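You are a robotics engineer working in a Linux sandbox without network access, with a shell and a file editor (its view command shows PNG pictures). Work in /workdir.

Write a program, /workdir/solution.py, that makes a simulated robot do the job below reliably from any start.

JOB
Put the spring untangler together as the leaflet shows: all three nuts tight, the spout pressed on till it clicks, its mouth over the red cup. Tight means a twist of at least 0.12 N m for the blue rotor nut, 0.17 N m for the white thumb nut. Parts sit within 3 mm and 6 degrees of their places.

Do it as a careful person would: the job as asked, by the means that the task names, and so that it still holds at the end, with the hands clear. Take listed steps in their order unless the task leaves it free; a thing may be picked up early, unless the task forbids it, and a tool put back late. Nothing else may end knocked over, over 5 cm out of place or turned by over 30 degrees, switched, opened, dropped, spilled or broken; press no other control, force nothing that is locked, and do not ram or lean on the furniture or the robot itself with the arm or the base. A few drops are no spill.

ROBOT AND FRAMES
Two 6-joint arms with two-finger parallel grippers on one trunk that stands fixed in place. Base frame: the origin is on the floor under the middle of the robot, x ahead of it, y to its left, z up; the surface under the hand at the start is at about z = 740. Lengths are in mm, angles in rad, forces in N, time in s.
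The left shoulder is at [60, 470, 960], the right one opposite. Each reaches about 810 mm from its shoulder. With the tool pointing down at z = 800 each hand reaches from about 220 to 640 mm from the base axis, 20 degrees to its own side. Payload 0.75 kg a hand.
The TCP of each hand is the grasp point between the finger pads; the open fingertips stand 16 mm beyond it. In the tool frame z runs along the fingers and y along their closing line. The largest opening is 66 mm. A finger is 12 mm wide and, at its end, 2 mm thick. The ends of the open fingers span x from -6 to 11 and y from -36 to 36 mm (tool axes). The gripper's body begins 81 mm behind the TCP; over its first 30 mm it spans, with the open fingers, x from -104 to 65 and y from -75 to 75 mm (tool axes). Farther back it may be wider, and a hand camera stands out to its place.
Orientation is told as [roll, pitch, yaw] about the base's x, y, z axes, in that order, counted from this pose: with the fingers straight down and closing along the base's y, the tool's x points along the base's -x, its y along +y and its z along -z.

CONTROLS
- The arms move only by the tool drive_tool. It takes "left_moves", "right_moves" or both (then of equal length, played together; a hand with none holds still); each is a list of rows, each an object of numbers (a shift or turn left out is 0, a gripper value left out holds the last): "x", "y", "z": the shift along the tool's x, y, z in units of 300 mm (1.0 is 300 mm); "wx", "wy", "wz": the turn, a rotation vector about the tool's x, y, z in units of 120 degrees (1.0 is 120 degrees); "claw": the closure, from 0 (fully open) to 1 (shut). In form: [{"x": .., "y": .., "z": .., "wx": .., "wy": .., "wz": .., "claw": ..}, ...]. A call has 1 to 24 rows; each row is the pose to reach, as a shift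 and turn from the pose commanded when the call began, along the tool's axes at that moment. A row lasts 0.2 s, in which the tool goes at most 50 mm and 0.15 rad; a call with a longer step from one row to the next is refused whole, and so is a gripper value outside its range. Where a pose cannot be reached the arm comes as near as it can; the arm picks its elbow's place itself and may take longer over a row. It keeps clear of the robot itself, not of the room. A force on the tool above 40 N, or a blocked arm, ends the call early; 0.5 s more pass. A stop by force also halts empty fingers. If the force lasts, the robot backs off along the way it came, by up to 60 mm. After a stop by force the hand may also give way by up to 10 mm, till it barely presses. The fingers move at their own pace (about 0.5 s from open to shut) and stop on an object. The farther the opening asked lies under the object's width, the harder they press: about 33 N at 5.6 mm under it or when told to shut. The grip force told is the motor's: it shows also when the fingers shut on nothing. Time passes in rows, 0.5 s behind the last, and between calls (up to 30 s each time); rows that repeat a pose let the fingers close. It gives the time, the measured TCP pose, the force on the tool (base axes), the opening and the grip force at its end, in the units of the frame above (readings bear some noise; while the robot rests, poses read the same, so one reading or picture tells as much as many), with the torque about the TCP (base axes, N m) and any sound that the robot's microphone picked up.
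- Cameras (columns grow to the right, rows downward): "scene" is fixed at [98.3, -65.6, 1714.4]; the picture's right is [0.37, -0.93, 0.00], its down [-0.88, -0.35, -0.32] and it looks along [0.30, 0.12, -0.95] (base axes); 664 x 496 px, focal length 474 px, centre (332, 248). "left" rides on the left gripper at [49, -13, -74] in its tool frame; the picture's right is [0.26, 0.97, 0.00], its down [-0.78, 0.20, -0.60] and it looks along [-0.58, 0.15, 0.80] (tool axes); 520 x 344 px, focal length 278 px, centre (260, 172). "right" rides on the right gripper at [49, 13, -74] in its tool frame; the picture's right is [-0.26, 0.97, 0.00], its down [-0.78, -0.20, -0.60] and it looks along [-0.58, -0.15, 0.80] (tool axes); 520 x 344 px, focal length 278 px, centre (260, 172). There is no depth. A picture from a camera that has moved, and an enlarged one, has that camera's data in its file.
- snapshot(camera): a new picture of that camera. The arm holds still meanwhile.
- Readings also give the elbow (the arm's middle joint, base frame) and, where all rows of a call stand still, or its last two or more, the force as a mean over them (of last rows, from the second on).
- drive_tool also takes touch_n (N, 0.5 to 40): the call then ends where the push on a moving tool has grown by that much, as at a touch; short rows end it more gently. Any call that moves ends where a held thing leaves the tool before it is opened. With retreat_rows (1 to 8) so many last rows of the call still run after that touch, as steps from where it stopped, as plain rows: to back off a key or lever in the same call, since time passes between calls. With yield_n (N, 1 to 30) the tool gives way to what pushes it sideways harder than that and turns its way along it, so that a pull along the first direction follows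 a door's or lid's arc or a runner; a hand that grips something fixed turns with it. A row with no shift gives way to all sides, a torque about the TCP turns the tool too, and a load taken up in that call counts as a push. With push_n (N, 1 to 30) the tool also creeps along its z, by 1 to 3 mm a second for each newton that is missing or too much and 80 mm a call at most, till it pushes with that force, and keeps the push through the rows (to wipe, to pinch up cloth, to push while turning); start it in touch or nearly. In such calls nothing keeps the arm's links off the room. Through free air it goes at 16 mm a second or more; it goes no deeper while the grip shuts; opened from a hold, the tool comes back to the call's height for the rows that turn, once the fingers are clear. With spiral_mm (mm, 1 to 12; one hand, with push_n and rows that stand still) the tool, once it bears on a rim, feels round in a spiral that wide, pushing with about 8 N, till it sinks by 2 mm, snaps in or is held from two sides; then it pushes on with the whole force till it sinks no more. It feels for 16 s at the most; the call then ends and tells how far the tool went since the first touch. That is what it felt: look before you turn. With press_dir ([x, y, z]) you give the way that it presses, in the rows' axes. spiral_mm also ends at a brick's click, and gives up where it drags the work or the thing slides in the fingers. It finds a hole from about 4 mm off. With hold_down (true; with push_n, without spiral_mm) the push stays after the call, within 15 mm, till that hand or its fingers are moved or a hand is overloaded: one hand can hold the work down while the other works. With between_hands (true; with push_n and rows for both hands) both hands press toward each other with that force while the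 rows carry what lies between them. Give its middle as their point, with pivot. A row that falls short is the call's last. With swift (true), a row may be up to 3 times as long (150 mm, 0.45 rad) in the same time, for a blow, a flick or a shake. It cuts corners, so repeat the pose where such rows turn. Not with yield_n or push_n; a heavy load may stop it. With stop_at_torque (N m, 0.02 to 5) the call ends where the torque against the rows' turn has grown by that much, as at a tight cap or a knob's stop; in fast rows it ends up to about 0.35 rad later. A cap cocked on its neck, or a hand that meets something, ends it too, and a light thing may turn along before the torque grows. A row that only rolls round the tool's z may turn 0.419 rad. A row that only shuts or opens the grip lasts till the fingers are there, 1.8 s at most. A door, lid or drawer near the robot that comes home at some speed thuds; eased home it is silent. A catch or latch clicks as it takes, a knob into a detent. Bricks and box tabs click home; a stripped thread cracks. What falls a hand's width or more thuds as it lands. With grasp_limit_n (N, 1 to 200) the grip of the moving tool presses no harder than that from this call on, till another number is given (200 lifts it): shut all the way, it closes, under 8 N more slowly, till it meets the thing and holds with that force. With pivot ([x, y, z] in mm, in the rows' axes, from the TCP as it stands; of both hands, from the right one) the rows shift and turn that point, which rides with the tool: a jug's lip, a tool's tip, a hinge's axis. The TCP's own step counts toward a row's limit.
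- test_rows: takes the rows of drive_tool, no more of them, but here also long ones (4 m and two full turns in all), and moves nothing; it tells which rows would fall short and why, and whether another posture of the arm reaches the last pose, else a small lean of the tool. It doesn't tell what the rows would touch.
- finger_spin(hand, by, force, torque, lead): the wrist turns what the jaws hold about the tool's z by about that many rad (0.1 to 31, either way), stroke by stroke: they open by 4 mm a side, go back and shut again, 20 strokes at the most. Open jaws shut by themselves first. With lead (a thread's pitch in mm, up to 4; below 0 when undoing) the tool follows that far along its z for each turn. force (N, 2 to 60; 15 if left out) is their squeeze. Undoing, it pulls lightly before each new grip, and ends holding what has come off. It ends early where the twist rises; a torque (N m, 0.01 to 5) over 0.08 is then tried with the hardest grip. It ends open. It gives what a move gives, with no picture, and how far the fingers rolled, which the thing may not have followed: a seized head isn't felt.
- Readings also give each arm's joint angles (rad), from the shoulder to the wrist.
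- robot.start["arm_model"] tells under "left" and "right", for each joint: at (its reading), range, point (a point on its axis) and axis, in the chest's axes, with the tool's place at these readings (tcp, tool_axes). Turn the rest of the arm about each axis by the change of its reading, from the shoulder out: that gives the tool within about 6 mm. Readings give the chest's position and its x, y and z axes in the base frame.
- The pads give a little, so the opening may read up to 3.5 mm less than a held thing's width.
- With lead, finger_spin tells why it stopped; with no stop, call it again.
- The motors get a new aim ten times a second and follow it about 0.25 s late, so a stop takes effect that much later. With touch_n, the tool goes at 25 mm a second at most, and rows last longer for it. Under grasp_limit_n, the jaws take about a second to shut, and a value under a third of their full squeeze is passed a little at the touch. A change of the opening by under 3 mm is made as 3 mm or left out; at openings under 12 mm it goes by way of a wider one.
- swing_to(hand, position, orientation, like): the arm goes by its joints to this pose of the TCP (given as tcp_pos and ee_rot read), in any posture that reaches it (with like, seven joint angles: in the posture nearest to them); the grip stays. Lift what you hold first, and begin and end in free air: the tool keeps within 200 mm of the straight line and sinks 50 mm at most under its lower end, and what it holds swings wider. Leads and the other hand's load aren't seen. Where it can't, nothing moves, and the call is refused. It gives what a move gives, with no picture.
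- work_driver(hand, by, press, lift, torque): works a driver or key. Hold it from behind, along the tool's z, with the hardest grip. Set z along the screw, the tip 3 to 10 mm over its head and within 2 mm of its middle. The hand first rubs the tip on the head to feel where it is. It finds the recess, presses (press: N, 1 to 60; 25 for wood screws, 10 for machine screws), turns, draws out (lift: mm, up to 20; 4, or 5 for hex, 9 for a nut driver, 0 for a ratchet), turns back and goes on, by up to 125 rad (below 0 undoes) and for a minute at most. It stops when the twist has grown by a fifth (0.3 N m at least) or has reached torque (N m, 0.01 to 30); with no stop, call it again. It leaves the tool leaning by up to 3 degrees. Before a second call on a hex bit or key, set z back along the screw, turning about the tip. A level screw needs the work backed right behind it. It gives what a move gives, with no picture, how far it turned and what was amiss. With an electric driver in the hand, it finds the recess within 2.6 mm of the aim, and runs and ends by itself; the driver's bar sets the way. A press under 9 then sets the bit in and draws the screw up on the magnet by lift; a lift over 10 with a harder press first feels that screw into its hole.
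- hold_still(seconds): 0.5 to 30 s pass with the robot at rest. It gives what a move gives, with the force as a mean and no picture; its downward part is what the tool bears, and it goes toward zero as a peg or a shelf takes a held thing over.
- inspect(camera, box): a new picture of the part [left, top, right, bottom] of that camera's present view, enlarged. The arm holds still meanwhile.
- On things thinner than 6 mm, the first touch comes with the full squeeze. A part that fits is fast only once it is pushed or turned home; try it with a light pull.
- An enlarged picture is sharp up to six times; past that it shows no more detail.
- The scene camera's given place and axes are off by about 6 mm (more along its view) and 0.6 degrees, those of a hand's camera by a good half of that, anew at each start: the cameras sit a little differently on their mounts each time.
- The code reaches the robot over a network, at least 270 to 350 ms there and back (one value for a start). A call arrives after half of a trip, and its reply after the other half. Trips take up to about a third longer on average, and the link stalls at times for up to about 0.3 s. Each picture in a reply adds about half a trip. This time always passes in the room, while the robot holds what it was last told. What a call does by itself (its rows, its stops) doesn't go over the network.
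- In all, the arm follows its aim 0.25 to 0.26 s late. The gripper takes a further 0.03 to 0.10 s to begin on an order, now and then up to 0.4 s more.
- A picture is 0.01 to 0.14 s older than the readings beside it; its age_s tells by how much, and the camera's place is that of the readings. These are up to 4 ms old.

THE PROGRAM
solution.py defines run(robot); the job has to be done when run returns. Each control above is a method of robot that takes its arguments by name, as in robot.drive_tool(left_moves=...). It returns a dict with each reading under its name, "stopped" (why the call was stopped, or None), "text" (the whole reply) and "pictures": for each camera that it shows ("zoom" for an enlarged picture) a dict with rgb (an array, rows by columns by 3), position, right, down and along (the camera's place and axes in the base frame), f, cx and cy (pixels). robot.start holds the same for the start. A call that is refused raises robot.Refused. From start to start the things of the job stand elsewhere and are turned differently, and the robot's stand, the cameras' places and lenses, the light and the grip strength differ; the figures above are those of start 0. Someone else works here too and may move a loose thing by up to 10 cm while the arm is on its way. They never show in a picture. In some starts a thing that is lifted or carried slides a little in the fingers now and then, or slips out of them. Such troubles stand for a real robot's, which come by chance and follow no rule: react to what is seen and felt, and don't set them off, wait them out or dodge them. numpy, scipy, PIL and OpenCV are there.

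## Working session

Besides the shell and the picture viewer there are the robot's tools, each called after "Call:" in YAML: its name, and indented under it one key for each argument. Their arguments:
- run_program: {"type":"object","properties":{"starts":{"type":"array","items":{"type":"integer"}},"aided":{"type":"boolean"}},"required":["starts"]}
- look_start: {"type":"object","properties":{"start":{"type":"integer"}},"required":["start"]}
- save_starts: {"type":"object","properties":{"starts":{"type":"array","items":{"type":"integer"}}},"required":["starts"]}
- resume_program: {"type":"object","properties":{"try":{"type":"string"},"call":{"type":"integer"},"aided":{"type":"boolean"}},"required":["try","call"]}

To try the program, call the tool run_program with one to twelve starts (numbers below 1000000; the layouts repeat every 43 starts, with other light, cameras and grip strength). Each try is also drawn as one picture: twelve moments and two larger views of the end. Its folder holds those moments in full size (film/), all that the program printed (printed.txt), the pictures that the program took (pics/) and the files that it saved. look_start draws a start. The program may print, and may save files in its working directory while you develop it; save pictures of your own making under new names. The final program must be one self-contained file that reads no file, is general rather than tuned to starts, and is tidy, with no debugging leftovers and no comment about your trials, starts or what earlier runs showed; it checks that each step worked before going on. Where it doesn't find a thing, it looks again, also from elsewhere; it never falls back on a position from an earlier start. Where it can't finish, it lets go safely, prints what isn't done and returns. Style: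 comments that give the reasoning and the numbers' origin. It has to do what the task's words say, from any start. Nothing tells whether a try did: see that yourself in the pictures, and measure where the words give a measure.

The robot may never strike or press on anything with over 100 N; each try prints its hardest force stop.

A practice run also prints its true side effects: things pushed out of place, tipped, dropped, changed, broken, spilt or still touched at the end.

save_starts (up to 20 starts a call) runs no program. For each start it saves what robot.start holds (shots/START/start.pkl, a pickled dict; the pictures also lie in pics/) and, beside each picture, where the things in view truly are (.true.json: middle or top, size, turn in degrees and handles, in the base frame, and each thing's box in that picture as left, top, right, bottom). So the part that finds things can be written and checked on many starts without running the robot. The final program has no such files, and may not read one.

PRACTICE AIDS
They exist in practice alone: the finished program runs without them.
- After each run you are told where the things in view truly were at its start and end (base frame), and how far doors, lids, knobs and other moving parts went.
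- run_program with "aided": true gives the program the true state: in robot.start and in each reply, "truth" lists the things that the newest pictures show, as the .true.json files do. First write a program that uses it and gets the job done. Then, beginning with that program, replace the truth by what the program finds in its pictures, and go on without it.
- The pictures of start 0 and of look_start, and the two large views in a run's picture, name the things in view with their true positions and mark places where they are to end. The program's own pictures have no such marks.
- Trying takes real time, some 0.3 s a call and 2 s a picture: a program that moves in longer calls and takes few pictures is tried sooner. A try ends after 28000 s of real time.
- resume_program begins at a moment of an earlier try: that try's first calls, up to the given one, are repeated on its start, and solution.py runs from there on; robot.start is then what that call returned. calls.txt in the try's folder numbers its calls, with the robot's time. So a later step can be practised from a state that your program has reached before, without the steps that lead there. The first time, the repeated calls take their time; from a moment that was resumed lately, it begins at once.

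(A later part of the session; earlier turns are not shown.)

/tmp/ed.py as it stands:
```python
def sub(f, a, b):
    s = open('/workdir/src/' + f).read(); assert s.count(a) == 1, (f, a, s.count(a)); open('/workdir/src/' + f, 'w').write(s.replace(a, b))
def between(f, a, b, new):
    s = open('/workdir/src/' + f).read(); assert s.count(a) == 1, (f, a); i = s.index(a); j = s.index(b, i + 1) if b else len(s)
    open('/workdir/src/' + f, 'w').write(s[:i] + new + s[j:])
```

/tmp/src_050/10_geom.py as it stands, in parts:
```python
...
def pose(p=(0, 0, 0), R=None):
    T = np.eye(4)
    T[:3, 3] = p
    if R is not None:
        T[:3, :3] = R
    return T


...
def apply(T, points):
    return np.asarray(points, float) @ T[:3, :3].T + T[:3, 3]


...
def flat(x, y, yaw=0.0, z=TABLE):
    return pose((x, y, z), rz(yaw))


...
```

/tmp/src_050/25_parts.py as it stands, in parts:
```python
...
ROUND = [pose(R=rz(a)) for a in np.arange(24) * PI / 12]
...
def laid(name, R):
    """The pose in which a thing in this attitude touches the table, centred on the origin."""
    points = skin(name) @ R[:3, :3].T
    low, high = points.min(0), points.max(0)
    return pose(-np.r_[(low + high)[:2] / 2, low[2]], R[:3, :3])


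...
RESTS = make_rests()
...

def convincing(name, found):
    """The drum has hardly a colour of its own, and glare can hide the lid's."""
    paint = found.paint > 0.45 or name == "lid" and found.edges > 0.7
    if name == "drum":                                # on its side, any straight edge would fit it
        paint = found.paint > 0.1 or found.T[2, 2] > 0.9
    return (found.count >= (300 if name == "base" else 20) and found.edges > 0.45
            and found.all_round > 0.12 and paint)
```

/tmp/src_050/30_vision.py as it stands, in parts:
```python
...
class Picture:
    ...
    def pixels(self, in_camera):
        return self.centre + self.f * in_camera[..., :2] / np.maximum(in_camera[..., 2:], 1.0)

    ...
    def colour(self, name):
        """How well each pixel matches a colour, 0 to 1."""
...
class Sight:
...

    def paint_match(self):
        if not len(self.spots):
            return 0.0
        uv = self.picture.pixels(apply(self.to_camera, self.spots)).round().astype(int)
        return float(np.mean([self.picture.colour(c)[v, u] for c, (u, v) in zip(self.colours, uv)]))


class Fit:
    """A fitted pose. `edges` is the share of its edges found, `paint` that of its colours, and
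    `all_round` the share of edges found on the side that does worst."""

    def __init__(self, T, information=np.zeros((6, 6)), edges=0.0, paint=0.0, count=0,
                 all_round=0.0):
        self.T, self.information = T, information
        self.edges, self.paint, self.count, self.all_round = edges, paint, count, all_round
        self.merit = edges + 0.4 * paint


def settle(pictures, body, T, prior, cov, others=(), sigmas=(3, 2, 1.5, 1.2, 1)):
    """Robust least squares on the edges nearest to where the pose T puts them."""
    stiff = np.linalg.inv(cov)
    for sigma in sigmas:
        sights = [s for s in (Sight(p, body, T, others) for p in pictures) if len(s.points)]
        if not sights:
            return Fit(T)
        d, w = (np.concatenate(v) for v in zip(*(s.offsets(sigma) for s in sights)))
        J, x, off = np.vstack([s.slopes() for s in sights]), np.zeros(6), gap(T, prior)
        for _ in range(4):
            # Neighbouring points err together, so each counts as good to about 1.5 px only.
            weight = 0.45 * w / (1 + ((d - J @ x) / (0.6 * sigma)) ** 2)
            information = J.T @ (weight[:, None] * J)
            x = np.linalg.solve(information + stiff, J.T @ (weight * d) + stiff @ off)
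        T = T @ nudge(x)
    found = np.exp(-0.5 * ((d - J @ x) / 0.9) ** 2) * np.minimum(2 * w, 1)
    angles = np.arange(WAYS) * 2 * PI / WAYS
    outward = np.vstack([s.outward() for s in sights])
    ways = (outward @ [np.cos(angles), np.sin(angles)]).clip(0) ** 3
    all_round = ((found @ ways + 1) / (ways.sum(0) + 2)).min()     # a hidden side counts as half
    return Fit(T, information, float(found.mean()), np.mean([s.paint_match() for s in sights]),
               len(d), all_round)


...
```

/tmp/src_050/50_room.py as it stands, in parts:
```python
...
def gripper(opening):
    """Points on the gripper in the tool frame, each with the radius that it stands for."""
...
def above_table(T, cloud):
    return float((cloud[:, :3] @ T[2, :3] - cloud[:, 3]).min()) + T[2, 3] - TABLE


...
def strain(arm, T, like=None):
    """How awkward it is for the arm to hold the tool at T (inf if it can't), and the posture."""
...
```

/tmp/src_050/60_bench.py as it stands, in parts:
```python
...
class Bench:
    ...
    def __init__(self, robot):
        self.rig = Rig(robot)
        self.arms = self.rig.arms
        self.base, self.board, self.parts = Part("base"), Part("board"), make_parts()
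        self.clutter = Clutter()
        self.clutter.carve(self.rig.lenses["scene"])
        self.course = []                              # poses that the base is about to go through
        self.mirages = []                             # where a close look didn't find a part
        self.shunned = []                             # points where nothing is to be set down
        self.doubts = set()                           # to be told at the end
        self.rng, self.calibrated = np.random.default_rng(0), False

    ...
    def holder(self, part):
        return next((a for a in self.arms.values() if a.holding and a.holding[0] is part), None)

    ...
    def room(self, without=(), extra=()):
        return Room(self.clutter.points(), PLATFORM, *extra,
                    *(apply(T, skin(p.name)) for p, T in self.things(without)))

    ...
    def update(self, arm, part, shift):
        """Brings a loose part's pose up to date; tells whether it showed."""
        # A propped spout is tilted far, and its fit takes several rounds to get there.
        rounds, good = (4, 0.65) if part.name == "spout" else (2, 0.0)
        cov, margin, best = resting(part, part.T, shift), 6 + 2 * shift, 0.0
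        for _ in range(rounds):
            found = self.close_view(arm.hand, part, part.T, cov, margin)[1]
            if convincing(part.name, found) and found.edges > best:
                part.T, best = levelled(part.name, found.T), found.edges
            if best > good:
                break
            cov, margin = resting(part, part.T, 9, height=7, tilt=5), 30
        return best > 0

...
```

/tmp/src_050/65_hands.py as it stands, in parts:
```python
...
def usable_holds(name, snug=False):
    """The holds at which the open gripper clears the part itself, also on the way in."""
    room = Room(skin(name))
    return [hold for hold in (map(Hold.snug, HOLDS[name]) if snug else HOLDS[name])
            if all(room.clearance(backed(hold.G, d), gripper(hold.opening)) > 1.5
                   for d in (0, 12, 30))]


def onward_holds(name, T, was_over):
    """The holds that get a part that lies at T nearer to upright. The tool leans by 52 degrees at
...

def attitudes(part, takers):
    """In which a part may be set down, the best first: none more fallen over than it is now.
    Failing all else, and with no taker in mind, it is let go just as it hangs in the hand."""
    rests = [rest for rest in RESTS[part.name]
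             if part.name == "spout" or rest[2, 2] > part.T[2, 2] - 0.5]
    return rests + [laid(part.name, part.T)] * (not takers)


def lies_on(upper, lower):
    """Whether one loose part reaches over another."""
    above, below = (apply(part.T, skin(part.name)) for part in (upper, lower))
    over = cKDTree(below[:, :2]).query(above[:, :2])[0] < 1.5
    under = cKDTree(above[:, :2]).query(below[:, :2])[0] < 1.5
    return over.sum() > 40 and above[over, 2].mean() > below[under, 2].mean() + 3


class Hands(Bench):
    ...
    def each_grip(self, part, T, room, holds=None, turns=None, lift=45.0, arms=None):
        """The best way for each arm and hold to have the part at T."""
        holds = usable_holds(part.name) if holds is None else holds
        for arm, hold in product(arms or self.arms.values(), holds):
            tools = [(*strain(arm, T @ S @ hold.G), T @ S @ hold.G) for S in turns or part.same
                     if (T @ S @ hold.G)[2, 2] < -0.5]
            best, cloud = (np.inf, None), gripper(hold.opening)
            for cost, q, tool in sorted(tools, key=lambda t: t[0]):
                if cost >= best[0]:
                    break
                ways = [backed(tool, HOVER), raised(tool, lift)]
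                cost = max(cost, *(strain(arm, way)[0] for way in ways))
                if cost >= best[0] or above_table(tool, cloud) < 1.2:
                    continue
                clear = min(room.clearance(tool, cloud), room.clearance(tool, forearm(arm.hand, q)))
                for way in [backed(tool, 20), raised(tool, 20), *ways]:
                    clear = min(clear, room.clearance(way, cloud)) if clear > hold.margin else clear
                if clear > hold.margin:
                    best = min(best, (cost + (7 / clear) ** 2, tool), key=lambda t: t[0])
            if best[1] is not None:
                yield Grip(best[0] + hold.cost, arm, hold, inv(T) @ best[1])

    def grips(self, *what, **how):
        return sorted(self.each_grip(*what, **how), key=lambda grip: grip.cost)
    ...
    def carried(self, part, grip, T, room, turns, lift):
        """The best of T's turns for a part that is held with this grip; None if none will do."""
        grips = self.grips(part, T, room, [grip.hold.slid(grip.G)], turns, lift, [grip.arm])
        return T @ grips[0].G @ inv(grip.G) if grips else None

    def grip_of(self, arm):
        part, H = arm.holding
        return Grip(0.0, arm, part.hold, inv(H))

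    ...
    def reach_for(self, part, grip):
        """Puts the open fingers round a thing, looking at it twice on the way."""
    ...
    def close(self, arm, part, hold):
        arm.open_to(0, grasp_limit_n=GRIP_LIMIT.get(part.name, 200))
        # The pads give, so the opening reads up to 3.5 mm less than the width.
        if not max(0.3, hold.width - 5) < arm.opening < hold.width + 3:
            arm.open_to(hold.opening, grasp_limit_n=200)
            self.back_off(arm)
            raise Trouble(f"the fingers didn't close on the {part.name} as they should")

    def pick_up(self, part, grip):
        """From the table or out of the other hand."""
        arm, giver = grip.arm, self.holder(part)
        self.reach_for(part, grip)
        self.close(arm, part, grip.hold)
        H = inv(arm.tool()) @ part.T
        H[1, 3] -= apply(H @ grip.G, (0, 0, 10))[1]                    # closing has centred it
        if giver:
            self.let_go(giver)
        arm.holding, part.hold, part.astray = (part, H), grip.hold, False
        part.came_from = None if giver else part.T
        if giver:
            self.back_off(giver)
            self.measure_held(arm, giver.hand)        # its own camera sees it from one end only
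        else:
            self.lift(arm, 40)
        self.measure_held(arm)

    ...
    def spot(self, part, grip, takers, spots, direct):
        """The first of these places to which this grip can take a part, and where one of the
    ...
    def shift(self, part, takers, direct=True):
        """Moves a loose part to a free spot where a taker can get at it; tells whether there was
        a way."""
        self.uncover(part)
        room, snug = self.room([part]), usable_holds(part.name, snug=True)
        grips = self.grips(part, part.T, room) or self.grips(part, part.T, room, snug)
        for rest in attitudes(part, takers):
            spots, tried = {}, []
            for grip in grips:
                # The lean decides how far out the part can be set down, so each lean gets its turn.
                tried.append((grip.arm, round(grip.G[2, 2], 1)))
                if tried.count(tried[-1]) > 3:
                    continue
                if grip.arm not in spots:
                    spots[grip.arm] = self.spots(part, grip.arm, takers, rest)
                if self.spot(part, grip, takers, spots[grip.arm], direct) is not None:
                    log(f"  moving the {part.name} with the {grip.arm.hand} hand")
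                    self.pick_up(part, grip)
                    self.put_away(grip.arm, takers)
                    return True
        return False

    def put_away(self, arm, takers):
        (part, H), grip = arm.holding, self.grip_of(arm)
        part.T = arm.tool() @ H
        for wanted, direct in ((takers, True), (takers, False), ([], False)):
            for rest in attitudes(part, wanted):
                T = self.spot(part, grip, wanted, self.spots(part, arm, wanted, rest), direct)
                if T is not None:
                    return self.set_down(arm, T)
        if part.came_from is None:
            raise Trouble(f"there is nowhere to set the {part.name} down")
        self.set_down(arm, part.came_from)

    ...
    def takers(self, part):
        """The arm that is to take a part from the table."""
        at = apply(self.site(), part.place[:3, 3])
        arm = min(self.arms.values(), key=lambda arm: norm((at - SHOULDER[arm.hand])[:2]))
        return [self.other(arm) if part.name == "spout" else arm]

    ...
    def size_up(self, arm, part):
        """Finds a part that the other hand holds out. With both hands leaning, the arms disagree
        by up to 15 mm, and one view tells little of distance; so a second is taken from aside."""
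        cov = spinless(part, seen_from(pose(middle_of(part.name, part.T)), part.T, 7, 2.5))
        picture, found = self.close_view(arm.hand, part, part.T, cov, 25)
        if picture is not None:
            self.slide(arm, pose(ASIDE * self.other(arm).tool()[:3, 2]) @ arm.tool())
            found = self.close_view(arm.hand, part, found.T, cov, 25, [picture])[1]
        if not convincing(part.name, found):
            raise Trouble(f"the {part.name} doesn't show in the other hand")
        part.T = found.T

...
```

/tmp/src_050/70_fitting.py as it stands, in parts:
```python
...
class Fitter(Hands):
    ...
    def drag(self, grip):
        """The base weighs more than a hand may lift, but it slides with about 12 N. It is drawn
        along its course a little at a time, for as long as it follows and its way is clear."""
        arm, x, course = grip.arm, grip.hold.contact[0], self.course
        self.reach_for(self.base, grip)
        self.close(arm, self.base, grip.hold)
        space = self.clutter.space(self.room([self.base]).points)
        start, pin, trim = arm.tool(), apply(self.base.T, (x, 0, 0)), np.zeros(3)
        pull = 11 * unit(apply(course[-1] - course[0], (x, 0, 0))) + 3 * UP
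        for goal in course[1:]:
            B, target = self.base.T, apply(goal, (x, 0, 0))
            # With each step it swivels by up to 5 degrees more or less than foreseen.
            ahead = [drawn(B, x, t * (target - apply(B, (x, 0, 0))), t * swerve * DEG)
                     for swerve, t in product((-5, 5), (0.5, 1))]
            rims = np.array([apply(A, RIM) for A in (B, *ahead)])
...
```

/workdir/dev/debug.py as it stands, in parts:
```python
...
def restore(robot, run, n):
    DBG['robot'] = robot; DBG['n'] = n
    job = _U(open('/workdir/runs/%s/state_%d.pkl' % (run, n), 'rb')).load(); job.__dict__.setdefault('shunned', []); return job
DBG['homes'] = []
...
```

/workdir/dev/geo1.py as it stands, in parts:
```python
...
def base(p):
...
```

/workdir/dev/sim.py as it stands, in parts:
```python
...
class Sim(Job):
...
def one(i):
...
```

```bash
cd /workdir; cat dev/sim.py; cat dev/ed.py
```

```text
# sim.py [-v] ids... : kinematic dry run. id = start + 100*variant (variant 0 = the real layout)
import os, sys, json, glob
os.makedirs('/tmp/h', exist_ok=True); os.chdir('/tmp/h')
for f in sorted(glob.glob('/workdir/src/*.py')) + ['/workdir/dev/debug.py']: exec(compile(open(f).read(), f, 'exec'))
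V = '-v' in sys.argv; LOG = []
def log(*a):
    LOG.append(' '.join(map(str, a)))
    if V and not LOG[-1].startswith(('  peck', '  seat', '  stroke')): print(LOG[-1], flush=True)
def tr(*a): pass
OK = dict(stopped=None, text='')
def play(self, aims, claw=None, **k):
    self.aim = aims[-1]; self.q = self.aim + sag(self.aim + sag(self.aim))
    if claw is not None: self.opening = WIDEST * (1 - claw)
    return OK
def follow(self, path, *a, **k): self.force = np.zeros(3); self.q = np.array(path[-1]); self.forget_aim(); return OK
def home_in(self, T, *a, **k):
    q = self.joints(T, self.q)
    if q is None: log('  home_in out of range'); return False
    self.q = q; self.forget_aim(); return True
Arm.play, Arm.follow, Arm.home_in = play, follow, home_in
Arm.dip = lambda s, d: s.home_in(raised(s.tool(), -d))
Rig.snapshot = lambda s, c: None
Clutter.carve = lambda s, p: None
_init = Room.__init__
def init(self, *clouds):
    _init(self, *clouds); P = self.tree.data[1:]; self.low = (P.min(0) if len(P) else np.zeros(3)) - 42
    I = ((P - self.low) / 13).astype(int); g = np.zeros((I.max(0) if len(P) else np.zeros(3, int)) + 5, np.uint8); g[tuple(I.T)] = 1; self.g = ndimage.maximum_filter(g, 5); self.top = np.array(g.shape) - 1
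def clearance(self, T, cloud, most=20.0):
    P = apply(T, cloud[:, :3]); r = cloud[:, 3]
    if r[0] > 6: return min(float((self.tree.query(P, distance_upper_bound=most + r[0])[0] - r).min()), most)
    if most <= 20:
        I = np.minimum(np.maximum(((P - self.low) / 13).astype(int), 0), self.top); k = self.g[I[:, 0], I[:, 1], I[:, 2]] > 0; P, r = P[k], r[k]
        if not len(P): return most
        most = min(most, float((self.tree.query(P[::16], distance_upper_bound=most + 6)[0] - r[::16]).min()))
    return min(float((self.tree.query(P, distance_upper_bound=max(most, -5) + 6)[0] - r).min()), most)
Room.__init__, Room.clearance = init, clearance
_points = Clutter.points
def points(self):
    self.__dict__.setdefault('rods', {})
    if 'memo' not in self.__dict__: self.memo = _points(self)
    return self.memo
Clutter.points = points
_inland = Clutter.inland
def inland(self):
    if 'memo2' not in self.__dict__: self.memo2 = _inland(self)
    return self.memo2
Clutter.inland = inland
RNG = np.random.default_rng(0)
class Sim(Job):
    def look_at(s, arm, part, shift): pass
    def look_at_base(s, arm, shift): return True
    def measure_held(s, arm, camera=None): return True
    def seat(s, part, *a, **k): return np.r_[0, 0, max(part.height, 0), 0, 0, 0]
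    def close(s, arm, part, hold): arm.opening = hold.width
    def lower(s, arm, T): arm.home_in(T)
    def press_home(s, part, arm): part.tight = True
    def review(s): pass
    def size_up(s, arm, part): s.slide(arm, pose(ASIDE * s.other(arm).tool()[:3, 2]) @ arm.tool())
    def search(s, parts): return parts
    def set_down(s, arm, T): Job.set_down(s, arm, pose((*RNG.normal(size=2) * 1.5, 0)) @ T)
    def screw(s, part, stop_short=0.0):
        arm = s.take_nut(part); a, b = s.stroke(part, arm); s.back_off(arm); part.height = stop_short
        if abs(a - b) < 1.2: log('  SHORT STROKE', part.name, abs(a - b))
    def drag(s, grip):
        s.reach_for(s.base, grip); x = grip.hold.contact[0]
        B = s.course[-1] @ pose((x, 0, 0)) @ flat(*RNG.normal(size=2) * 3, RNG.normal() * (0.03 + 0.0006 * x), 0) @ pose((-x, 0, 0))
        grip.arm.home_in(pose(apply(B - s.base.T, (x, 0, 0))) @ grip.arm.tool()); s.base.T = B; s.back_off(grip.arm); s.find_base(grip.arm)
        log('  by the', 'dish' if x else 'shaft')
def vary(job, rng):
    parts = [job.base] + job.parts; olds = [p.T for p in parts]
    for p in parts: p.T = None
    for p, T in zip(parts, olds):
        space = np.minimum(job.clutter.space(job.room().tree.data[1:]), job.clutter.depth(job.clutter.levels > 0))
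        tree = cKDTree(job.room().tree.data[:, :2]); m = middle_of(p.name, T); free = job.clutter.depth(job.clutter.levels > 0)
        for k in range(3000):
            xy = m[:2] + rng.uniform(-1, 1, 2) * (35 if p is job.base else 60 + k / 20)
            if p is not job.base and (rng.random() < 0.15 or 'nut' in p.name): xy = rng.uniform((220, -230), (620, 300))
            A = flat(*xy, rng.uniform(-PI, PI)) @ RESTS[p.name][rng.integers(2) * (p.name == 'spout')]
            P = apply(A, skin(p.name)[::3])
            if xy[0] < 620 and free[job.clutter.cells(P)].min() > 4 and tree.query(P[:, :2])[0].min() > 8 and (p.name != 'base' or True):
                inside = [q for q in parts if q.T is not None and norm((middle_of(q.name, q.T) - middle_of(p.name, A))[:2]) < 42]
                if not inside: break
        p.T = A
def one(i):
    global RNG; RNG = np.random.default_rng(i + int(os.environ.get('SEED', 0)))
    del LOG[:]; t0 = time.time(); DBG['robot'] = None
    job = _U(open('/workdir/dev/lay/%d.pkl' % (i % 100), 'rb')).load(); job.__class__ = Sim
    job.__dict__.update(course=[], doubts=set(), mirages=[], shunned=[]); job.rig.clicked = False; [p.__dict__.update(came_from=None, astray=False) for p in job.parts]
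    if i >= 100 and i < 10000: vary(job, np.random.default_rng(i))
    if i >= 10000:
        rng = np.random.default_rng(i); job.draw_base_near(); del LOG[:]
        for p in [job.parts[k] for k in (rng.choice([1, 4]), 6, 8)]:
            p.T = None; tree = cKDTree(job.room().tree.data[:, :2]); k = 1 + (rng.random() < 0.3 and p.name != 'funnel')
            for _ in range(3000):
                A = flat(*rng.uniform((230, -250), (600, 300)), rng.uniform(-PI, PI)) @ RESTS[p.name][k]
                if tree.query(apply(A, skin(p.name)[::3])[:, :2])[0].min() > 8 and norm((A - job.base.T)[:2, 3]) > 100: break
            p.T = A; log('  fallen', p.name, k, A[:2, 3].round())
    if V: draw_map(job, '/tmp/h/m0.png')
    done = True
    try:
        for k, (title, step) in enumerate(job.steps()[2:]):
            if V: print(title)
            for attempt in range(3):
                try:
                    if attempt: job.recover(afresh=attempt % 2 == 0)
                    step(); break
                except Trouble as t: log('  TROUBLE', t, [f.name for f in traceback.extract_tb(t.__traceback__)][-4:-1] if 'clear way' in str(t) else '')
            else: done = False; break
            if V and k == 0: draw_map(job, '/tmp/h/m1.png')
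    except Exception: done = False; log('  TROUBLE', traceback.format_exc()[-700:])
    if V:
        draw_map(job, '/tmp/h/m2.png'); cv2.imwrite('/workdir/pics/a.png', np.hstack([cv2.resize(cv2.imread('/tmp/h/m%d.png' % k)[:, 100:860], None, fx=.6, fy=.6, interpolation=cv2.INTER_AREA) for k in range(3)]))
    moves = [l.split('moving the ')[1].split(' with')[0].replace('white nut', 'wn').replace('blue nut', 'bn') for l in LOG if 'moving the' in l]
    drags = [l.split('by ')[1].replace(' mm with the', '').replace(' hand', '').replace('.', '') for l in LOG if 'drawing' in l or 'by the' in l]
    odd = list(dict.fromkeys(l.strip() for l in LOG if 'TROUBLE' in l or 'SHORT' in l or 'range' in l or 'fallen' in l))
    return done, len(moves), '%d %s %.0fs %s | %s %s' % (i, 'ok' if done else 'FAIL', time.time() - t0, ' '.join(drags), ','.join(moves), ' ; '.join(odd))
if __name__ == '__main__':
    from multiprocessing import Pool
    cv2.setNumThreads(1); [usable_holds(n) for n in HOLDS]
    ids = [j for a in sys.argv[1:] if a[0] != '-' for j in (range(int(a.split('-')[0]), int(a.split('-')[1]) + 1) if '-' in a else [int(a)])]
    out = []
    for r in (map(one, ids) if len(ids) == 1 else Pool(2).imap(one, ids)):
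        out.append(r)
        if '-q' not in sys.argv or 'TROUBLE' in r[2] or 'SHORT' in r[2]: print(r[2], flush=True)
    print('ok', sum(r[0] for r in out), 'of', len(out), 'moves %.1f' % np.mean([r[1] for r in out]))
def sub(f, a, b):
    s = open('/workdir/src/' + f).read(); assert s.count(a) == 1, (f, a, s.count(a)); open('/workdir/src/' + f, 'w').write(s.replace(a, b))
def between(f, a, b, new):
    s = open('/workdir/src/' + f).read(); assert s.count(a) == 1, (f, a); i = s.index(a); j = s.index(b, i + 1) if b else len(s)
    open('/workdir/src/' + f, 'w').write(s[:i] + new + s[j:])
```

```bash
cd /workdir; cat > /tmp/e1.py <<'EOF'
import sys; sys.path.insert(0,'/workdir/dev')
from ed import *
between('30_vision.py','    def paint_match(self):','def settle(','''    def paint_match(self):
        """The share of the colours that show: as they are, and if a shadow may turn white grey."""
        if not len(self.spots):
            return 0.0, 0.0
        uv = self.picture.pixels(apply(self.to_camera, self.spots)).round().astype(int)
        return [np.mean([self.picture.colour(shade.get(c, c))[v, u] for c, (u, v)
                         in zip(self.colours, uv)]) for shade in ({}, {"white": "grey"})]


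class Fit:
    """A fitted pose. `edges` is the share of its edges found, `paint` that of its colours, and
    `all_round` the share of edges found on the side that does worst."""

    def __init__(self, T, information=np.zeros((6, 6)), edges=0.0, paints=(0.0, 0.0), count=0,
                 all_round=0.0):
        self.T, self.information = T, information
        self.edges, self.count, self.all_round = edges, count, all_round
        self.paint, self.paint_in_shade = paints
        self.merit = edges + 0.4 * self.paint


''')
sub('30_vision.py','''    return Fit(T, information, float(found.mean()), np.mean([s.paint_match() for s in sights]),
               len(d), all_round)''','''    return Fit(T, information, float(found.mean()), np.mean([s.paint_match() for s in sights], 0),
               len(d), all_round)''')
between('25_parts.py','def convincing(name, found):','    if name == "drum":                                # on its side','''def convincing(name, found, expected=False):
    """The drum has hardly a colour of its own, and glare can hide the lid's. Less is asked of a
    thing that is expected there, since a hand that comes close casts its shadow on it."""
    paint = ((found.paint_in_shade if expected else found.paint) > 0.45
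             or name == "lid" and found.edges > (0.55 if expected else 0.7))
''')
sub('60_bench.py','if convincing(part.name, found) and found.edges > best:','if convincing(part.name, found, expected=True) and found.edges > best:')
sub('65_hands.py','if not convincing(part.name, found):','if not convincing(part.name, found, expected=True):')
sub('60_bench.py','''        self.doubts = set() ''','''        self.failed_grips = []                        # as poses of the tool
        self.doubts = set() ''')
sub('65_hands.py','''                if clear > hold.margin:
                    best = min(best, (cost + (7 / clear) ** 2, tool), key=lambda t: t[0])
''','''                if clear > hold.margin:
                    # What has failed once is tried from another side: 35 degrees or 20 mm away.
                    cost += 2 * sum(abs((tool - failed) * (1, 1, 1, 0.03)).max() < 0.6
                                    for failed in self.failed_grips)
                    best = min(best, (cost + (7 / clear) ** 2, tool), key=lambda t: t[0])
''')
sub('65_hands.py','''    def pick_up(self, part, grip):
        """From the table or out of the other hand."""
        arm, giver = grip.arm, self.holder(part)
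        self.reach_for(part, grip)
        self.close(arm, part, grip.hold)
''','''    def grasp(self, part, grip):
        self.failed_grips.append(part.T @ grip.G)                     # unless it works out
        self.reach_for(part, grip)
        self.close(grip.arm, part, grip.hold)
        self.failed_grips.pop()

    def pick_up(self, part, grip):
        """From the table or out of the other hand."""
        arm, giver = grip.arm, self.holder(part)
        self.grasp(part, grip)
''')
sub('70_fitting.py','''        self.reach_for(self.base, grip)
        self.close(arm, self.base, grip.hold)
''','''        self.grasp(self.base, grip)
''')
EOF
python3 /tmp/e1.py; sed -i "s/mirages=\[\], shunned=\[\])/mirages=[], shunned=[], failed_grips=[])/" dev/sim.py; sed -i "s/job.__dict__.setdefault('shunned', \[\]);/job.__dict__.setdefault('shunned', []); job.__dict__.setdefault('failed_grips', []);/" dev/debug.py; grep -n "Fit(" src/*.py; grep -n "shunned" dev/*.py | cut -c1-100; export OMP_NUM_THREADS=1 OPENBLAS_NUM_THREADS=1; time python3 dev/sim.py 10000-10031 > /tmp/fall0.txt; grep -v " ok " /tmp/fall0.txt | cut -c1-330
```

```text
src/30_vision.py:233:            return Fit(T)
src/30_vision.py:247:    return Fit(T, information, float(found.mean()), np.mean([s.paint_match() for s in sights], 0),
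src/30_vision.py:255:        return Fit(prior)
src/60_bench.py:167:            return None, Fit(T)
dev/debug.py:89:    job = _U(open('/workdir/runs/%s/state_%d.pkl' % (run, n), 'rb')).load(); job.__d
dev/sim.py:88:    job.__dict__.update(course=[], doubts=set(), mirages=[], shunned=[], failed_grips=
10002 FAIL 42s  | wn,wn,wn,wn,wn,wn,wn,wn,spout fallen white nut 2 [558. -65.] ; fallen cup 1 [453. -23.] ; fallen funnel 1 [255. -82.] ; TROUBLE the white nut doesn't get to a hand that can fit it ; TROUBLE the white nut is nowhere to be seen
10008 FAIL 10s  |  fallen blue nut 1 [472. 220.] ; fallen cup 1 [443. -11.] ; fallen funnel 1 [536. 190.] ; TROUBLE no hand can get at the blue nut ; TROUBLE the blue nut is nowhere to be seen
10012 FAIL 33s  | bn,wn,wn,wn,wn,wn,wn,wn,spout fallen white nut 2 [ 545. -193.] ; fallen cup 1 [231. -73.] ; fallen funnel 1 [267. 120.] ; TROUBLE the white nut doesn't get to a hand that can fit it ; TROUBLE the white nut is nowhere to be seen
10022 FAIL 33s  | wn,spout,lid,wn,wn,wn,wn,wn,wn,wn,wn fallen white nut 1 [ 517. -138.] ; fallen cup 1 [538.  60.] ; fallen funnel 1 [410. 143.] ; TROUBLE the white nut doesn't get to a hand that can fit it ; TROUBLE the white nut is nowhere to be seen
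10027 FAIL 39s  | bn,bn,bn,bn,bn,bn,bn,spout fallen blue nut 2 [548.  22.] ; fallen cup 1 [543. 244.] ; fallen funnel 1 [ 210. -173.] ; TROUBLE the blue nut doesn't get to a hand that can fit it ; TROUBLE the blue nut is nowhere to be seen
10030 FAIL 24s  | funnel,bn,bn,bn,bn,bn,bn,bn,spout fallen blue nut 1 [ 289. -162.] ; fallen cup 1 [297. 267.] ; fallen funnel 1 [607.  52.] ; TROUBLE the blue nut doesn't get to a hand that can fit it ; TROUBLE the blue nut is nowhere to be seen
ok 26 of 32 moves 5.7
real	8m9.448s
user	15m35.147s
sys	0m6.164s
```

```bash
cd /workdir; cat > /tmp/e2.py <<'EOF'
import sys; sys.path.insert(0,'/workdir/dev')
from ed import *
between('65_hands.py','def attitudes(part, takers):','def lies_on(','''def attitudes(part, takers):
    """(In which attitude, for whom) a part may be set down, the best first: none more fallen over
    than it is now. With no taker in mind, it may at last be let go as it hangs in the hand."""
    rests = [(rest, takers) for rest in RESTS[part.name]
             if part.name == "spout" or rest[2, 2] > part.T[2, 2] - 0.5]
    if not takers:
        return rests + [(laid(part.name, part.T), [])]
    if part.name != "spout" and len(rests) > 1:       # to stand it up is a gain wherever it is
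        rests.insert(1, (rests[0][0], []))
    return rests


''')
sub('65_hands.py','''        for rest in attitudes(part, takers):
            spots, tried = {}, []''','''        for rest, wanted in attitudes(part, takers):
            spots, tried = {}, []''')
sub('65_hands.py','''                    spots[grip.arm] = self.spots(part, grip.arm, takers, rest)
                if self.spot(part, grip, takers, spots[grip.arm], direct) is not None:''','''                    spots[grip.arm] = self.spots(part, grip.arm, wanted, rest)
                if self.spot(part, grip, wanted, spots[grip.arm], direct) is not None:''')
sub('65_hands.py','''        for wanted, direct in ((takers, True), (takers, False), ([], False)):
            for rest in attitudes(part, wanted):
''','''        for hoped, direct in ((takers, True), (takers, False), ([], False)):
            for rest, wanted in attitudes(part, hoped):
''')
EOF
python3 /tmp/e2.py; export OMP_NUM_THREADS=1 OPENBLAS_NUM_THREADS=1; time python3 dev/sim.py 10002 10008 10012 10022 10027 10030 | cut -c1-300; cat /tmp/w4.py
```

```text
10002 FAIL 51s  | wn,wn,wn,wn,wn,wn,wn,wn,spout fallen white nut 2 [558. -65.] ; fallen cup 1 [453. -23.] ; fallen funnel 1 [255. -82.] ; TROUBLE the white nut doesn't get to a hand that can fit it ; TROUBLE the white nut is nowhere to be seen
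10008 FAIL 12s  |  fallen blue nut 1 [472. 220.] ; fallen cup 1 [443. -11.] ; fallen funnel 1 [536. 190.] ; TROUBLE no hand can get at the blue nut ; TROUBLE the blue nut is nowhere to be seen
10012 FAIL 43s  | bn,wn,wn,wn,wn,wn,wn,wn,spout fallen white nut 2 [ 545. -193.] ; fallen cup 1 [231. -73.] ; fallen funnel 1 [267. 120.] ; TROUBLE the white nut doesn't get to a hand that can fit it ; TROUBLE the white nut is nowhere to be seen
10022 FAIL 39s  | wn,spout,lid,wn,wn,wn,wn,wn,wn,wn,wn fallen white nut 1 [ 517. -138.] ; fallen cup 1 [538.  60.] ; fallen funnel 1 [410. 143.] ; TROUBLE the white nut doesn't get to a hand that can fit it ; TROUBLE the white nut is nowhere to be seen
10027 FAIL 46s  | bn,bn,bn,bn,bn,bn,bn,spout fallen blue nut 2 [548.  22.] ; fallen cup 1 [543. 244.] ; fallen funnel 1 [ 210. -173.] ; TROUBLE the blue nut doesn't get to a hand that can fit it ; TROUBLE the blue nut is nowhere to be seen
10030 ok 41s  | funnel,bn,bn,bn,wn,cup,cup,cup fallen blue nut 1 [ 289. -162.] ; fallen cup 1 [297. 267.] ; fallen funnel 1 [607.  52.]
ok 1 of 6 moves 7.5
import sys; I=int(sys.argv[1]); sys.argv=['x']
exec(open('/workdir/dev/sim.py').read().split("if __name__")[0].replace("    done = True\n", "    done = True; globals()['JOB'] = job\n"))
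def dp(s, p): globals()['P'] = p; raise KeyError()
Sim.doubt_place = dp
one(I); job = JOB; p = P; takers = job.takers(p); room = job.room([p])
print(I, p.name, p.T[:3,3], p.T[:3,2], 'base', job.base.T[:2,3])
grips = job.grips(p, p.T, room); on = onward_holds(p.name, p.T, False)
print(len(grips), 'grips;', len(on), 'onward holds')
for g in grips:
    if g.hold in on:
        out = []
        for rest in attitudes(p, takers)[:2]:
            sp = job.spots(p, g.arm, takers, rest)
            out.append((len(sp), sum(job.carried(p, g, T, room, turns, 30) is not None for T, turns in sp), [job.spot(p, g, t, sp, d) is not None for t, d in ((takers, True), (takers, False), ([], False))]))
        print(g.arm.hand, 'hold', round(np.degrees(np.arccos(-g.G[2,2]))), 'cost %.1f' % g.cost, 'abovetable at goal %.1f' % max(above_table(flat(0,0) @ RESTS[p.name][int(p.T[2,2] < -.5)] @ S @ g.G, gripper(g.hold.opening)) for S in ROUND), out)
real	2m13.019s
user	3m50.150s
sys	0m1.319s
```

```bash
cd /workdir; cat > /tmp/w5.py <<'EOF'
import sys; I=int(sys.argv[1]); sys.argv=['x']
exec(open('/workdir/dev/sim.py').read().split("if __name__")[0].replace("    done = True\n", "    done = True; globals()['JOB'] = job\n"))
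def dp(s, p): globals()['P'] = p; raise KeyError()
Sim.doubt_place = dp
_sd=Sim.set_down
def sd(s,arm,T):
    print('   set',arm.holding[0].name,arm.hand,T[:3,3].round(),T[:3,2].round(2),'hold',round(np.degrees(np.arccos(-s.grip_of(arm).G[2,2])))); _sd(s,arm,T)
Sim.set_down=sd
one(I); job = JOB; p = P; takers = job.takers(p); room = job.room([p])
print(I, p.name, p.T[:3,3], p.T[:3,2], 'base', job.base.T[:2,3])
grips = job.grips(p, p.T, room); on = onward_holds(p.name, p.T, False)
print(len(grips), 'grips;', len(on), 'onward holds', [round(np.degrees(np.arctan2(h.G[0,2],-h.G[2,2]))) for h in on])
for g in grips:
    if g.hold in on:
        rest=RESTS[p.name][0]
        sp = job.spots(p, g.arm, [], rest)
        print(g.arm.hand, 'hold', round(np.degrees(np.arccos(-g.G[2,2]))), 'cost %.1f' % g.cost, 'abovetable at goal %.1f' % max(above_table(flat(0,0) @ rest @ S @ g.G, gripper(g.hold.opening)) for S in ROUND), 'tool z', (rest@g.G)[:3,2], len(sp), sum(job.carried(p, g, T, room, turns, 30) is not None for T, turns in sp))
        for T,turns in sp[:3]:
            print('    ',T[:2,3],len(turns),[ (round(strain(g.arm,T@S@g.G)[0],1)) for S in turns][::2])
EOF
export OMP_NUM_THREADS=1 OPENBLAS_NUM_THREADS=1; (python3 /tmp/w5.py 10002 > /tmp/o1; python3 /tmp/w5.py 10022 >> /tmp/o1) & (python3 /tmp/w5.py 10012 > /tmp/o2; python3 /tmp/w5.py 10027 >> /tmp/o2); wait; cat /tmp/o1 /tmp/o2
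```

```text
   set lid left [300. 240. 740.] [-0.  0.  1.] hold 0
   set white nut left [290.  60. 740.] [-0.  0.  1.] hold 15
   set white nut right [270.  30. 755.] [ 0. -0. -1.] hold 160
   set white nut left [270.  30. 755.] [ 0. -0. -1.] hold 180
   set white nut left [270.  30. 755.] [ 0. -0. -1.] hold 180
   set white nut left [270.  30. 755.] [ 0. -0. -1.] hold 180
   set white nut left [270.  30. 755.] [ 0. -0. -1.] hold 180
   set white nut left [270.  30. 755.] [ 0. -0. -1.] hold 180
   set blue nut right [300.  -0. 740.] [-0.  0.  1.] hold 15
   set white nut right [ 310. -290.  740.] [0. 0. 1.] hold 0
   set rotor left [360. 300. 740.] [-0. -0.  1.] hold 0
   set lid left [470. 290. 740.] [0. 0. 1.] hold 0
   set blue nut right [290.   0. 740.] [-0. -0.  1.] hold 0
   set white nut right [310.  10. 755.] [-0.  0. -1.] hold 180
   set white nut left [320.  20. 755.] [-0.  0. -1.] hold 160
   set white nut left [320.  20. 755.] [-0. -0. -1.] hold 180
   set white nut left [320.  20. 755.] [ 0. -0. -1.] hold 180
   set white nut left [320.  20. 755.] [ 0.  0. -1.] hold 180
   set white nut left [320.  20. 755.] [ 0. -0. -1.] hold 180
   set white nut left [320.  20. 755.] [ 0. -0. -1.] hold 180
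10012 white nut [319.98  17.75 755.  ] [-0. -0. -1.] base [426.64 148.54]
7 grips; 11 onward holds [-42, -52, 52, -70, 70, -90, 90, -110, 110, -135, 135]
right hold 135 cost 3.6 abovetable at goal -208.8 tool z [-0.68  0.18  0.71] 28 0
     [359.97 -50.  ] 24 [inf, inf, inf, inf, inf, inf, inf, inf, inf, inf, inf, inf]
     [339.97 -30.  ] 24 [inf, inf, inf, inf, inf, inf, inf, inf, inf, inf, inf, inf]
     [339.97 -70.  ] 24 [inf, inf, inf, inf, inf, inf, inf, inf, inf, inf, inf, inf]
   set lid left [260. 100. 740.] [-0.  0.  1.] hold 0
   set blue nut right [290.  -0. 754.] [ 0.  0. -1.] hold 135
   set blue nut right [290.  -0. 754.] [ 0.  0. -1.] hold 180
   set blue nut left [290.  -0. 754.] [ 0.  0. -1.] hold 180
   set blue nut right [290.  -0. 754.] [ 0.  0. -1.] hold 180
   set blue nut right [290.  -0. 754.] [ 0. -0. -1.] hold 180
   set blue nut left [290.  -0. 754.] [ 0. -0. -1.] hold 180
   set blue nut left [290.  -0. 754.] [ 0. -0. -1.] hold 180
10027 blue nut [291.01  -1.48 754.  ] [ 0.  0. -1.] base [401.37 119.54]
7 grips; 11 onward holds [-42, -52, 52, -70, 70, -90, 90, -110, 110, -135, 135]
right hold 135 cost 4.1 abovetable at goal -208.8 tool z [ 0.68 -0.18  0.71] 28 0
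     [279.97 -20.  ] 24 [inf, inf, inf, inf, inf, inf, inf, inf, inf, inf, inf, inf]
     [289.97 -50.  ] 24 [inf, inf, inf, inf, inf, inf, inf, inf, inf, inf, inf, inf]
     [299.97 -80.  ] 24 [inf, inf, inf, inf, inf, inf, inf, inf, inf, inf, inf, inf]/tmp/w5.py:7: RuntimeWarning: invalid value encountered in arccos
  print('   set',arm.holding[0].name,arm.hand,T[:3,3].round(),T[:3,2].round(2),'hold',round(np.degrees(np.arccos(-s.grip_of(arm).G[2,2])))); _sd(s,arm,T)
Traceback (most recent call last):
  File "/tmp/w5.py", line 9, in <module>
    one(I); job = JOB; p = P; takers = job.takers(p); room = job.room([p])
                           ^
NameError: name 'P' is not defined. Did you mean: 'PI'?
/tmp/w5.py:7: RuntimeWarning: invalid value encountered in arccos
  print('   set',arm.holding[0].name,arm.hand,T[:3,3].round(),T[:3,2].round(2),'hold',round(np.degrees(np.arccos(-s.grip_of(arm).G[2,2])))); _sd(s,arm,T)
Traceback (most recent call last):
  File "/tmp/w5.py", line 9, in <module>
    one(I); job = JOB; p = P; takers = job.takers(p); room = job.room([p])
    ~~~^^^
  File "<string>", line 91, in one
  File "/workdir/src/70_fitting.py", line 166, in draw_base_near
    if not self.free_and_move(part):
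           ~~~~~~~~~~~~~~~~~~^^^^^^
  File "/workdir/src/65_hands.py", line 338, in free_and_move
    return self.clear_away(part) or self.make_room(part) and self.clear_away(part)
           ~~~~~~~~~~~~~~~^^^^^^
  File "/workdir/src/65_hands.py", line 321, in clear_away
    return self.shift(part, self.takers(part)) or self.shift(part, [])
           ~~~~~~~~~~^^^^^^^^^^^^^^^^^^^^^^^^^
  File "/workdir/src/65_hands.py", line 293, in shift
    self.put_away(grip.arm, takers)
    ~~~~~~~~~~~~~^^^^^^^^^^^^^^^^^^
  File "/workdir/src/65_hands.py", line 304, in put_away
    return self.set_down(arm, T)
           ~~~~~~~~~~~~~^^^^^^^^
  File "/tmp/w5.py", line 7, in sd
    print('   set',arm.holding[0].name,arm.hand,T[:3,3].round(),T[:3,2].round(2),'hold',round(np.degrees(np.arccos(-s.grip_of(arm).G[2,2])))); _sd(s,arm,T)
                                                                                        ~~~~~^^^^^^^^^^^^^^^^^^^^^^^^^^^^^^^^^^^^^^^^^^^^^^^
ValueError: cannot convert float NaN to integer
```

```bash
cd /workdir; cat > /tmp/w5.py <<'EOF'
import sys; I=int(sys.argv[1]); sys.argv=['x']
exec(open('/workdir/dev/sim.py').read().split("if __name__")[0].replace("    done = True\n", "    done = True; globals()['JOB'] = job\n"))
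def dp(s, p): globals()['P'] = p; raise KeyError()
Sim.doubt_place = dp
ang=lambda G: round(np.degrees(np.arctan2(G[0,2],-G[2,2])))
_sd=Sim.set_down
def sd(s,arm,T):
    print('   set',arm.holding[0].name,arm.hand,T[:3,3].round(),T[:3,2].round(2),'hold',ang(arm.holding[0].hold.G)); _sd(s,arm,T)
Sim.set_down=sd
one(I); job = JOB; p = P; takers = job.takers(p); room = job.room([p])
print(I, p.name, p.T[:3,3], p.T[:3,2], 'base', job.base.T[:2,3])
grips = job.grips(p, p.T, room); on = onward_holds(p.name, p.T, False)
print([(g.arm.hand[0],ang(g.hold.G),round(g.cost,1)) for g in grips], [ang(h.G) for h in on], [ang(h.G) for h in usable_holds(p.name)])
for g in grips:
    if g.hold in on:
      for rest in RESTS[p.name][:2]:
        sp = job.spots(p, g.arm, [], rest)
        print(g.arm.hand, 'hold', ang(g.hold.G), 'cost %.1f' % g.cost, len(sp), sum(job.carried(p, g, T, room, turns, 30) is not None for T, turns in sp), 'tool z', (p.T@g.G)[:3,2])
        best=[(round(strain(g.arm,T@S@g.G)[0],1), round(above_table(T@S@g.G,gripper(g.hold.opening)),1)) for T,turns in sp for S in turns if (T@S@g.G)[2,2]<-0.5]
        print('    ',len(best),sorted(best)[:6], sorted(b for b in best if b[1]>1.2)[:4])
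EOF
export OMP_NUM_THREADS=1 OPENBLAS_NUM_THREADS=1; (python3 /tmp/w5.py 10002 > /tmp/o1; python3 /tmp/w5.py 10022 >> /tmp/o1) & (python3 /tmp/w5.py 10012 > /tmp/o2; python3 /tmp/w5.py 10027 >> /tmp/o2); wait; cat /tmp/o1 /tmp/o2; sed -n '/def hand_shape/,/^def /p' src/20_shapes.py; sed -n '/def joints(/,/^    def /p' src/40_arm.py
```

```text
   set lid left [300. 240. 740.] [-0.  0.  1.] hold 0
   set white nut left [290.  60. 740.] [-0.  0.  1.] hold -15
   set white nut right [270.  30. 755.] [ 0. -0. -1.] hold -160
   set white nut left [270.  30. 755.] [ 0. -0. -1.] hold -180
   set white nut left [270.  30. 755.] [ 0. -0. -1.] hold -180
   set white nut left [270.  30. 755.] [ 0. -0. -1.] hold -180
   set white nut left [270.  30. 755.] [ 0. -0. -1.] hold -180
   set white nut left [270.  30. 755.] [ 0. -0. -1.] hold -180
   set white nut left [270.  30. 755.] [ 0.  0. -1.] hold -180
10002 white nut [272.8   29.23 755.  ] [ 0. -0. -1.] base [429.38 134.62]
[('l', -180, np.float64(0.4)), ('l', -160, np.float64(1.2)), ('r', 160, np.float64(1.2)), ('r', -160, np.float64(1.2)), ('r', -180, np.float64(1.4)), ('l', 160, np.float64(3.2)), ('r', -135, np.float64(5.8))] [-42, -52, 52, -70, 70, -90, 90, -110, 110, -135, 135] [0, -15, 15, -30, 30, -42, 42, -52, 52, -70, 70, -90, 90, -110, 110, -135, 135, -160, 160, -180]
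right hold -135 cost 5.8 28 0 tool z [-0.61  0.35 -0.71]
     0 [] []
right hold -135 cost 5.8 336 0 tool z [-0.61  0.35 -0.71]
     672 [(np.float64(2.2), np.float64(-4.5)), (np.float64(2.2), np.float64(-4.5)), (np.float64(2.2), np.float64(-4.5)), (np.float64(2.2), np.float64(-4.5)), (np.float64(2.2), np.float64(-4.5)), (np.float64(2.2), np.float64(-4.5))] []
   set blue nut right [300.  -0. 740.] [-0.  0.  1.] hold 15
   set white nut right [ 310. -290.  740.] [0. 0. 1.] hold 0
   set cup right [ 480. -270.  740.] [0. 0. 1.] hold 0
   set white nut right [ 424. -284.  752.] [0.87 0.5  0.  ] hold -90
   set spout left [266.  53. 751.] [ 0.97 -0.26  0.  ] hold 180
   set lid left [370.  20. 740.] [0. 0. 1.] hold 0
   set white nut right [ 424. -284.  752.] [ 0.87  0.5  -0.  ] hold 90
   set white nut right [ 424. -284.  752.] [ 0.87  0.5  -0.  ] hold 90
   set white nut right [ 424. -284.  752.] [ 0.87  0.5  -0.  ] hold 90
   set white nut right [ 424. -284.  752.] [0.87 0.5  0.  ] hold 90
   set white nut right [ 424. -284.  752.] [0.87 0.5  0.  ] hold 90
   set white nut right [ 424. -284.  752.] [0.87 0.5  0.  ] hold 90
   set white nut right [ 424. -284.  752.] [ 0.87  0.5  -0.  ] hold 90
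10022 white nut [ 422.85 -283.05  752.1 ] [ 0.87  0.5  -0.  ] base [ 396.71 -104.84]
[('r', 90, np.float64(0.4)), ('r', 70, np.float64(0.9)), ('r', 52, np.float64(7.9))] [0, -15, 15, -30, 30, -42, 42, 52] [0, -15, 15, -30, 30, -42, 42, -52, 52, -70, 70, -90, 90, -110, 110, -135, 135, -160, 160, -180]
right hold 52 cost 7.9 28 0 tool z [-0.53 -0.31 -0.79]
     672 [(np.float64(3.5), np.float64(2.1)), (np.float64(3.5), np.float64(2.1)), (np.float64(3.5), np.float64(2.1)), (np.float64(3.5), np.float64(2.1)), (np.float64(3.5), np.float64(2.1)), (np.float64(3.5), np.float64(2.1))] [(np.float64(3.5), np.float64(2.1)), (np.float64(3.5), np.float64(2.1)), (np.float64(3.5), np.float64(2.1)), (np.float64(3.5), np.float64(2.1))]
right hold 52 cost 7.9 336 15 tool z [-0.53 -0.31 -0.79]
     1008 [(np.float64(1.5), np.float64(4.3)), (np.float64(1.5), np.float64(4.3)), (np.float64(1.5), np.float64(4.3)), (np.float64(1.5), np.float64(4.3)), (np.float64(1.5), np.float64(4.3)), (np.float64(1.5), np.float64(4.3))] [(np.float64(1.5), np.float64(4.3)), (np.float64(1.5), np.float64(4.3)), (np.float64(1.5), np.float64(4.3)), (np.float64(1.5), np.float64(4.3))]
   set rotor left [360. 300. 740.] [-0. -0.  1.] hold 0
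   set lid left [470. 290. 740.] [0. 0. 1.] hold 0
   set blue nut right [290.   0. 740.] [-0. -0.  1.] hold 0
   set white nut right [310.  10. 755.] [-0.  0. -1.] hold -180
   set white nut left [320.  20. 755.] [-0.  0. -1.] hold -160
   set white nut left [320.  20. 755.] [-0. -0. -1.] hold -180
   set white nut left [320.  20. 755.] [ 0. -0. -1.] hold -180
   set white nut left [320.  20. 755.] [ 0.  0. -1.] hold -180
   set white nut left [320.  20. 755.] [ 0. -0. -1.] hold -180
   set white nut left [320.  20. 755.] [ 0. -0. -1.] hold -180
10012 white nut [319.98  17.75 755.  ] [-0. -0. -1.] base [426.64 148.54]
[('l', -180, np.float64(0.5)), ('l', -160, np.float64(0.5)), ('r', -160, np.float64(0.6)), ('r', 160, np.float64(1.0)), ('r', -180, np.float64(1.8)), ('l', 160, np.float64(3.6)), ('r', -135, np.float64(3.6))] [-42, -52, 52, -70, 70, -90, 90, -110, 110, -135, 135] [0, -15, 15, -30, 30, -42, 42, -52, 52, -70, 70, -90, 90, -110, 110, -135, 135, -160, 160, -180]
right hold -135 cost 3.6 28 0 tool z [-0.35  0.61 -0.71]
     0 [] []
right hold -135 cost 3.6 336 0 tool z [-0.35  0.61 -0.71]
     1008 [(np.float64(2.2), np.float64(-4.5)), (np.float64(2.2), np.float64(-4.5)), (np.float64(2.2), np.float64(-4.5)), (np.float64(2.2), np.float64(-4.5)), (np.float64(2.2), np.float64(-4.5)), (np.float64(2.2), np.float64(-4.5))] []
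   set lid left [260. 100. 740.] [-0.  0.  1.] hold 0
   set blue nut right [290.  -0. 754.] [ 0.  0. -1.] hold -135
   set blue nut right [290.  -0. 754.] [ 0.  0. -1.] hold -180
   set blue nut left [290.  -0. 754.] [ 0.  0. -1.] hold -180
   set blue nut right [290.  -0. 754.] [ 0.  0. -1.] hold -180
   set blue nut right [290.  -0. 754.] [ 0. -0. -1.] hold -180
   set blue nut left [290.  -0. 754.] [ 0. -0. -1.] hold -180
   set blue nut left [290.  -0. 754.] [ 0. -0. -1.] hold -180
10027 blue nut [291.01  -1.48 754.  ] [ 0.  0. -1.] base [401.37 119.54]
[('r', -180, np.float64(0.5)), ('l', -180, np.float64(0.6)), ('l', -160, np.float64(0.8)), ('r', -160, np.float64(0.9)), ('r', 160, np.float64(1.1)), ('l', 160, np.float64(1.3)), ('r', -135, np.float64(4.1))] [-42, -52, 52, -70, 70, -90, 90, -110, 110, -135, 135] [0, -15, 15, -30, 30, -42, 42, -52, 52, -70, 70, -90, 90, -110, 110, -135, 135, -160, 160, -180]
right hold -135 cost 4.1 28 0 tool z [-0.35  0.61 -0.71]
     0 [] []
right hold -135 cost 4.1 336 0 tool z [-0.35  0.61 -0.71]
     672 [(np.float64(2.2), np.float64(-5.1)), (np.float64(2.2), np.float64(-5.1)), (np.float64(2.2), np.float64(-5.1)), (np.float64(2.2), np.float64(-5.1)), (np.float64(2.3), np.float64(-5.1)), (np.float64(2.3), np.float64(-5.1))] []
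def hand_shape():
    """The gripper behind the fingers: rail, camera, the block opposite it, and the wrist."""
    s = Shape()
    s.block((-25, -76, -112), (28, 76, -76))
    s.block((25, -28, -105), (66, 28, -67))
    s.block((-114, -28, -150), (-25, 28, -100))
    s.block((-40, -42, -240), (40, 42, -112))
    return s
    def joints(self, T, like=None):
        """The joint readings at which the tool is truly at T, or None if that is out of range."""
        q = backward(self.hand, inv(self.stand()) @ T, like)
        if q is None:
            return None
        q = q - self.errors[:6]
        return q if (q > JOINT_LOW + 0.04).all() and (q < JOINT_HIGH - 0.04).all() else None

    def play(self, aims, claw=None, **options):
```

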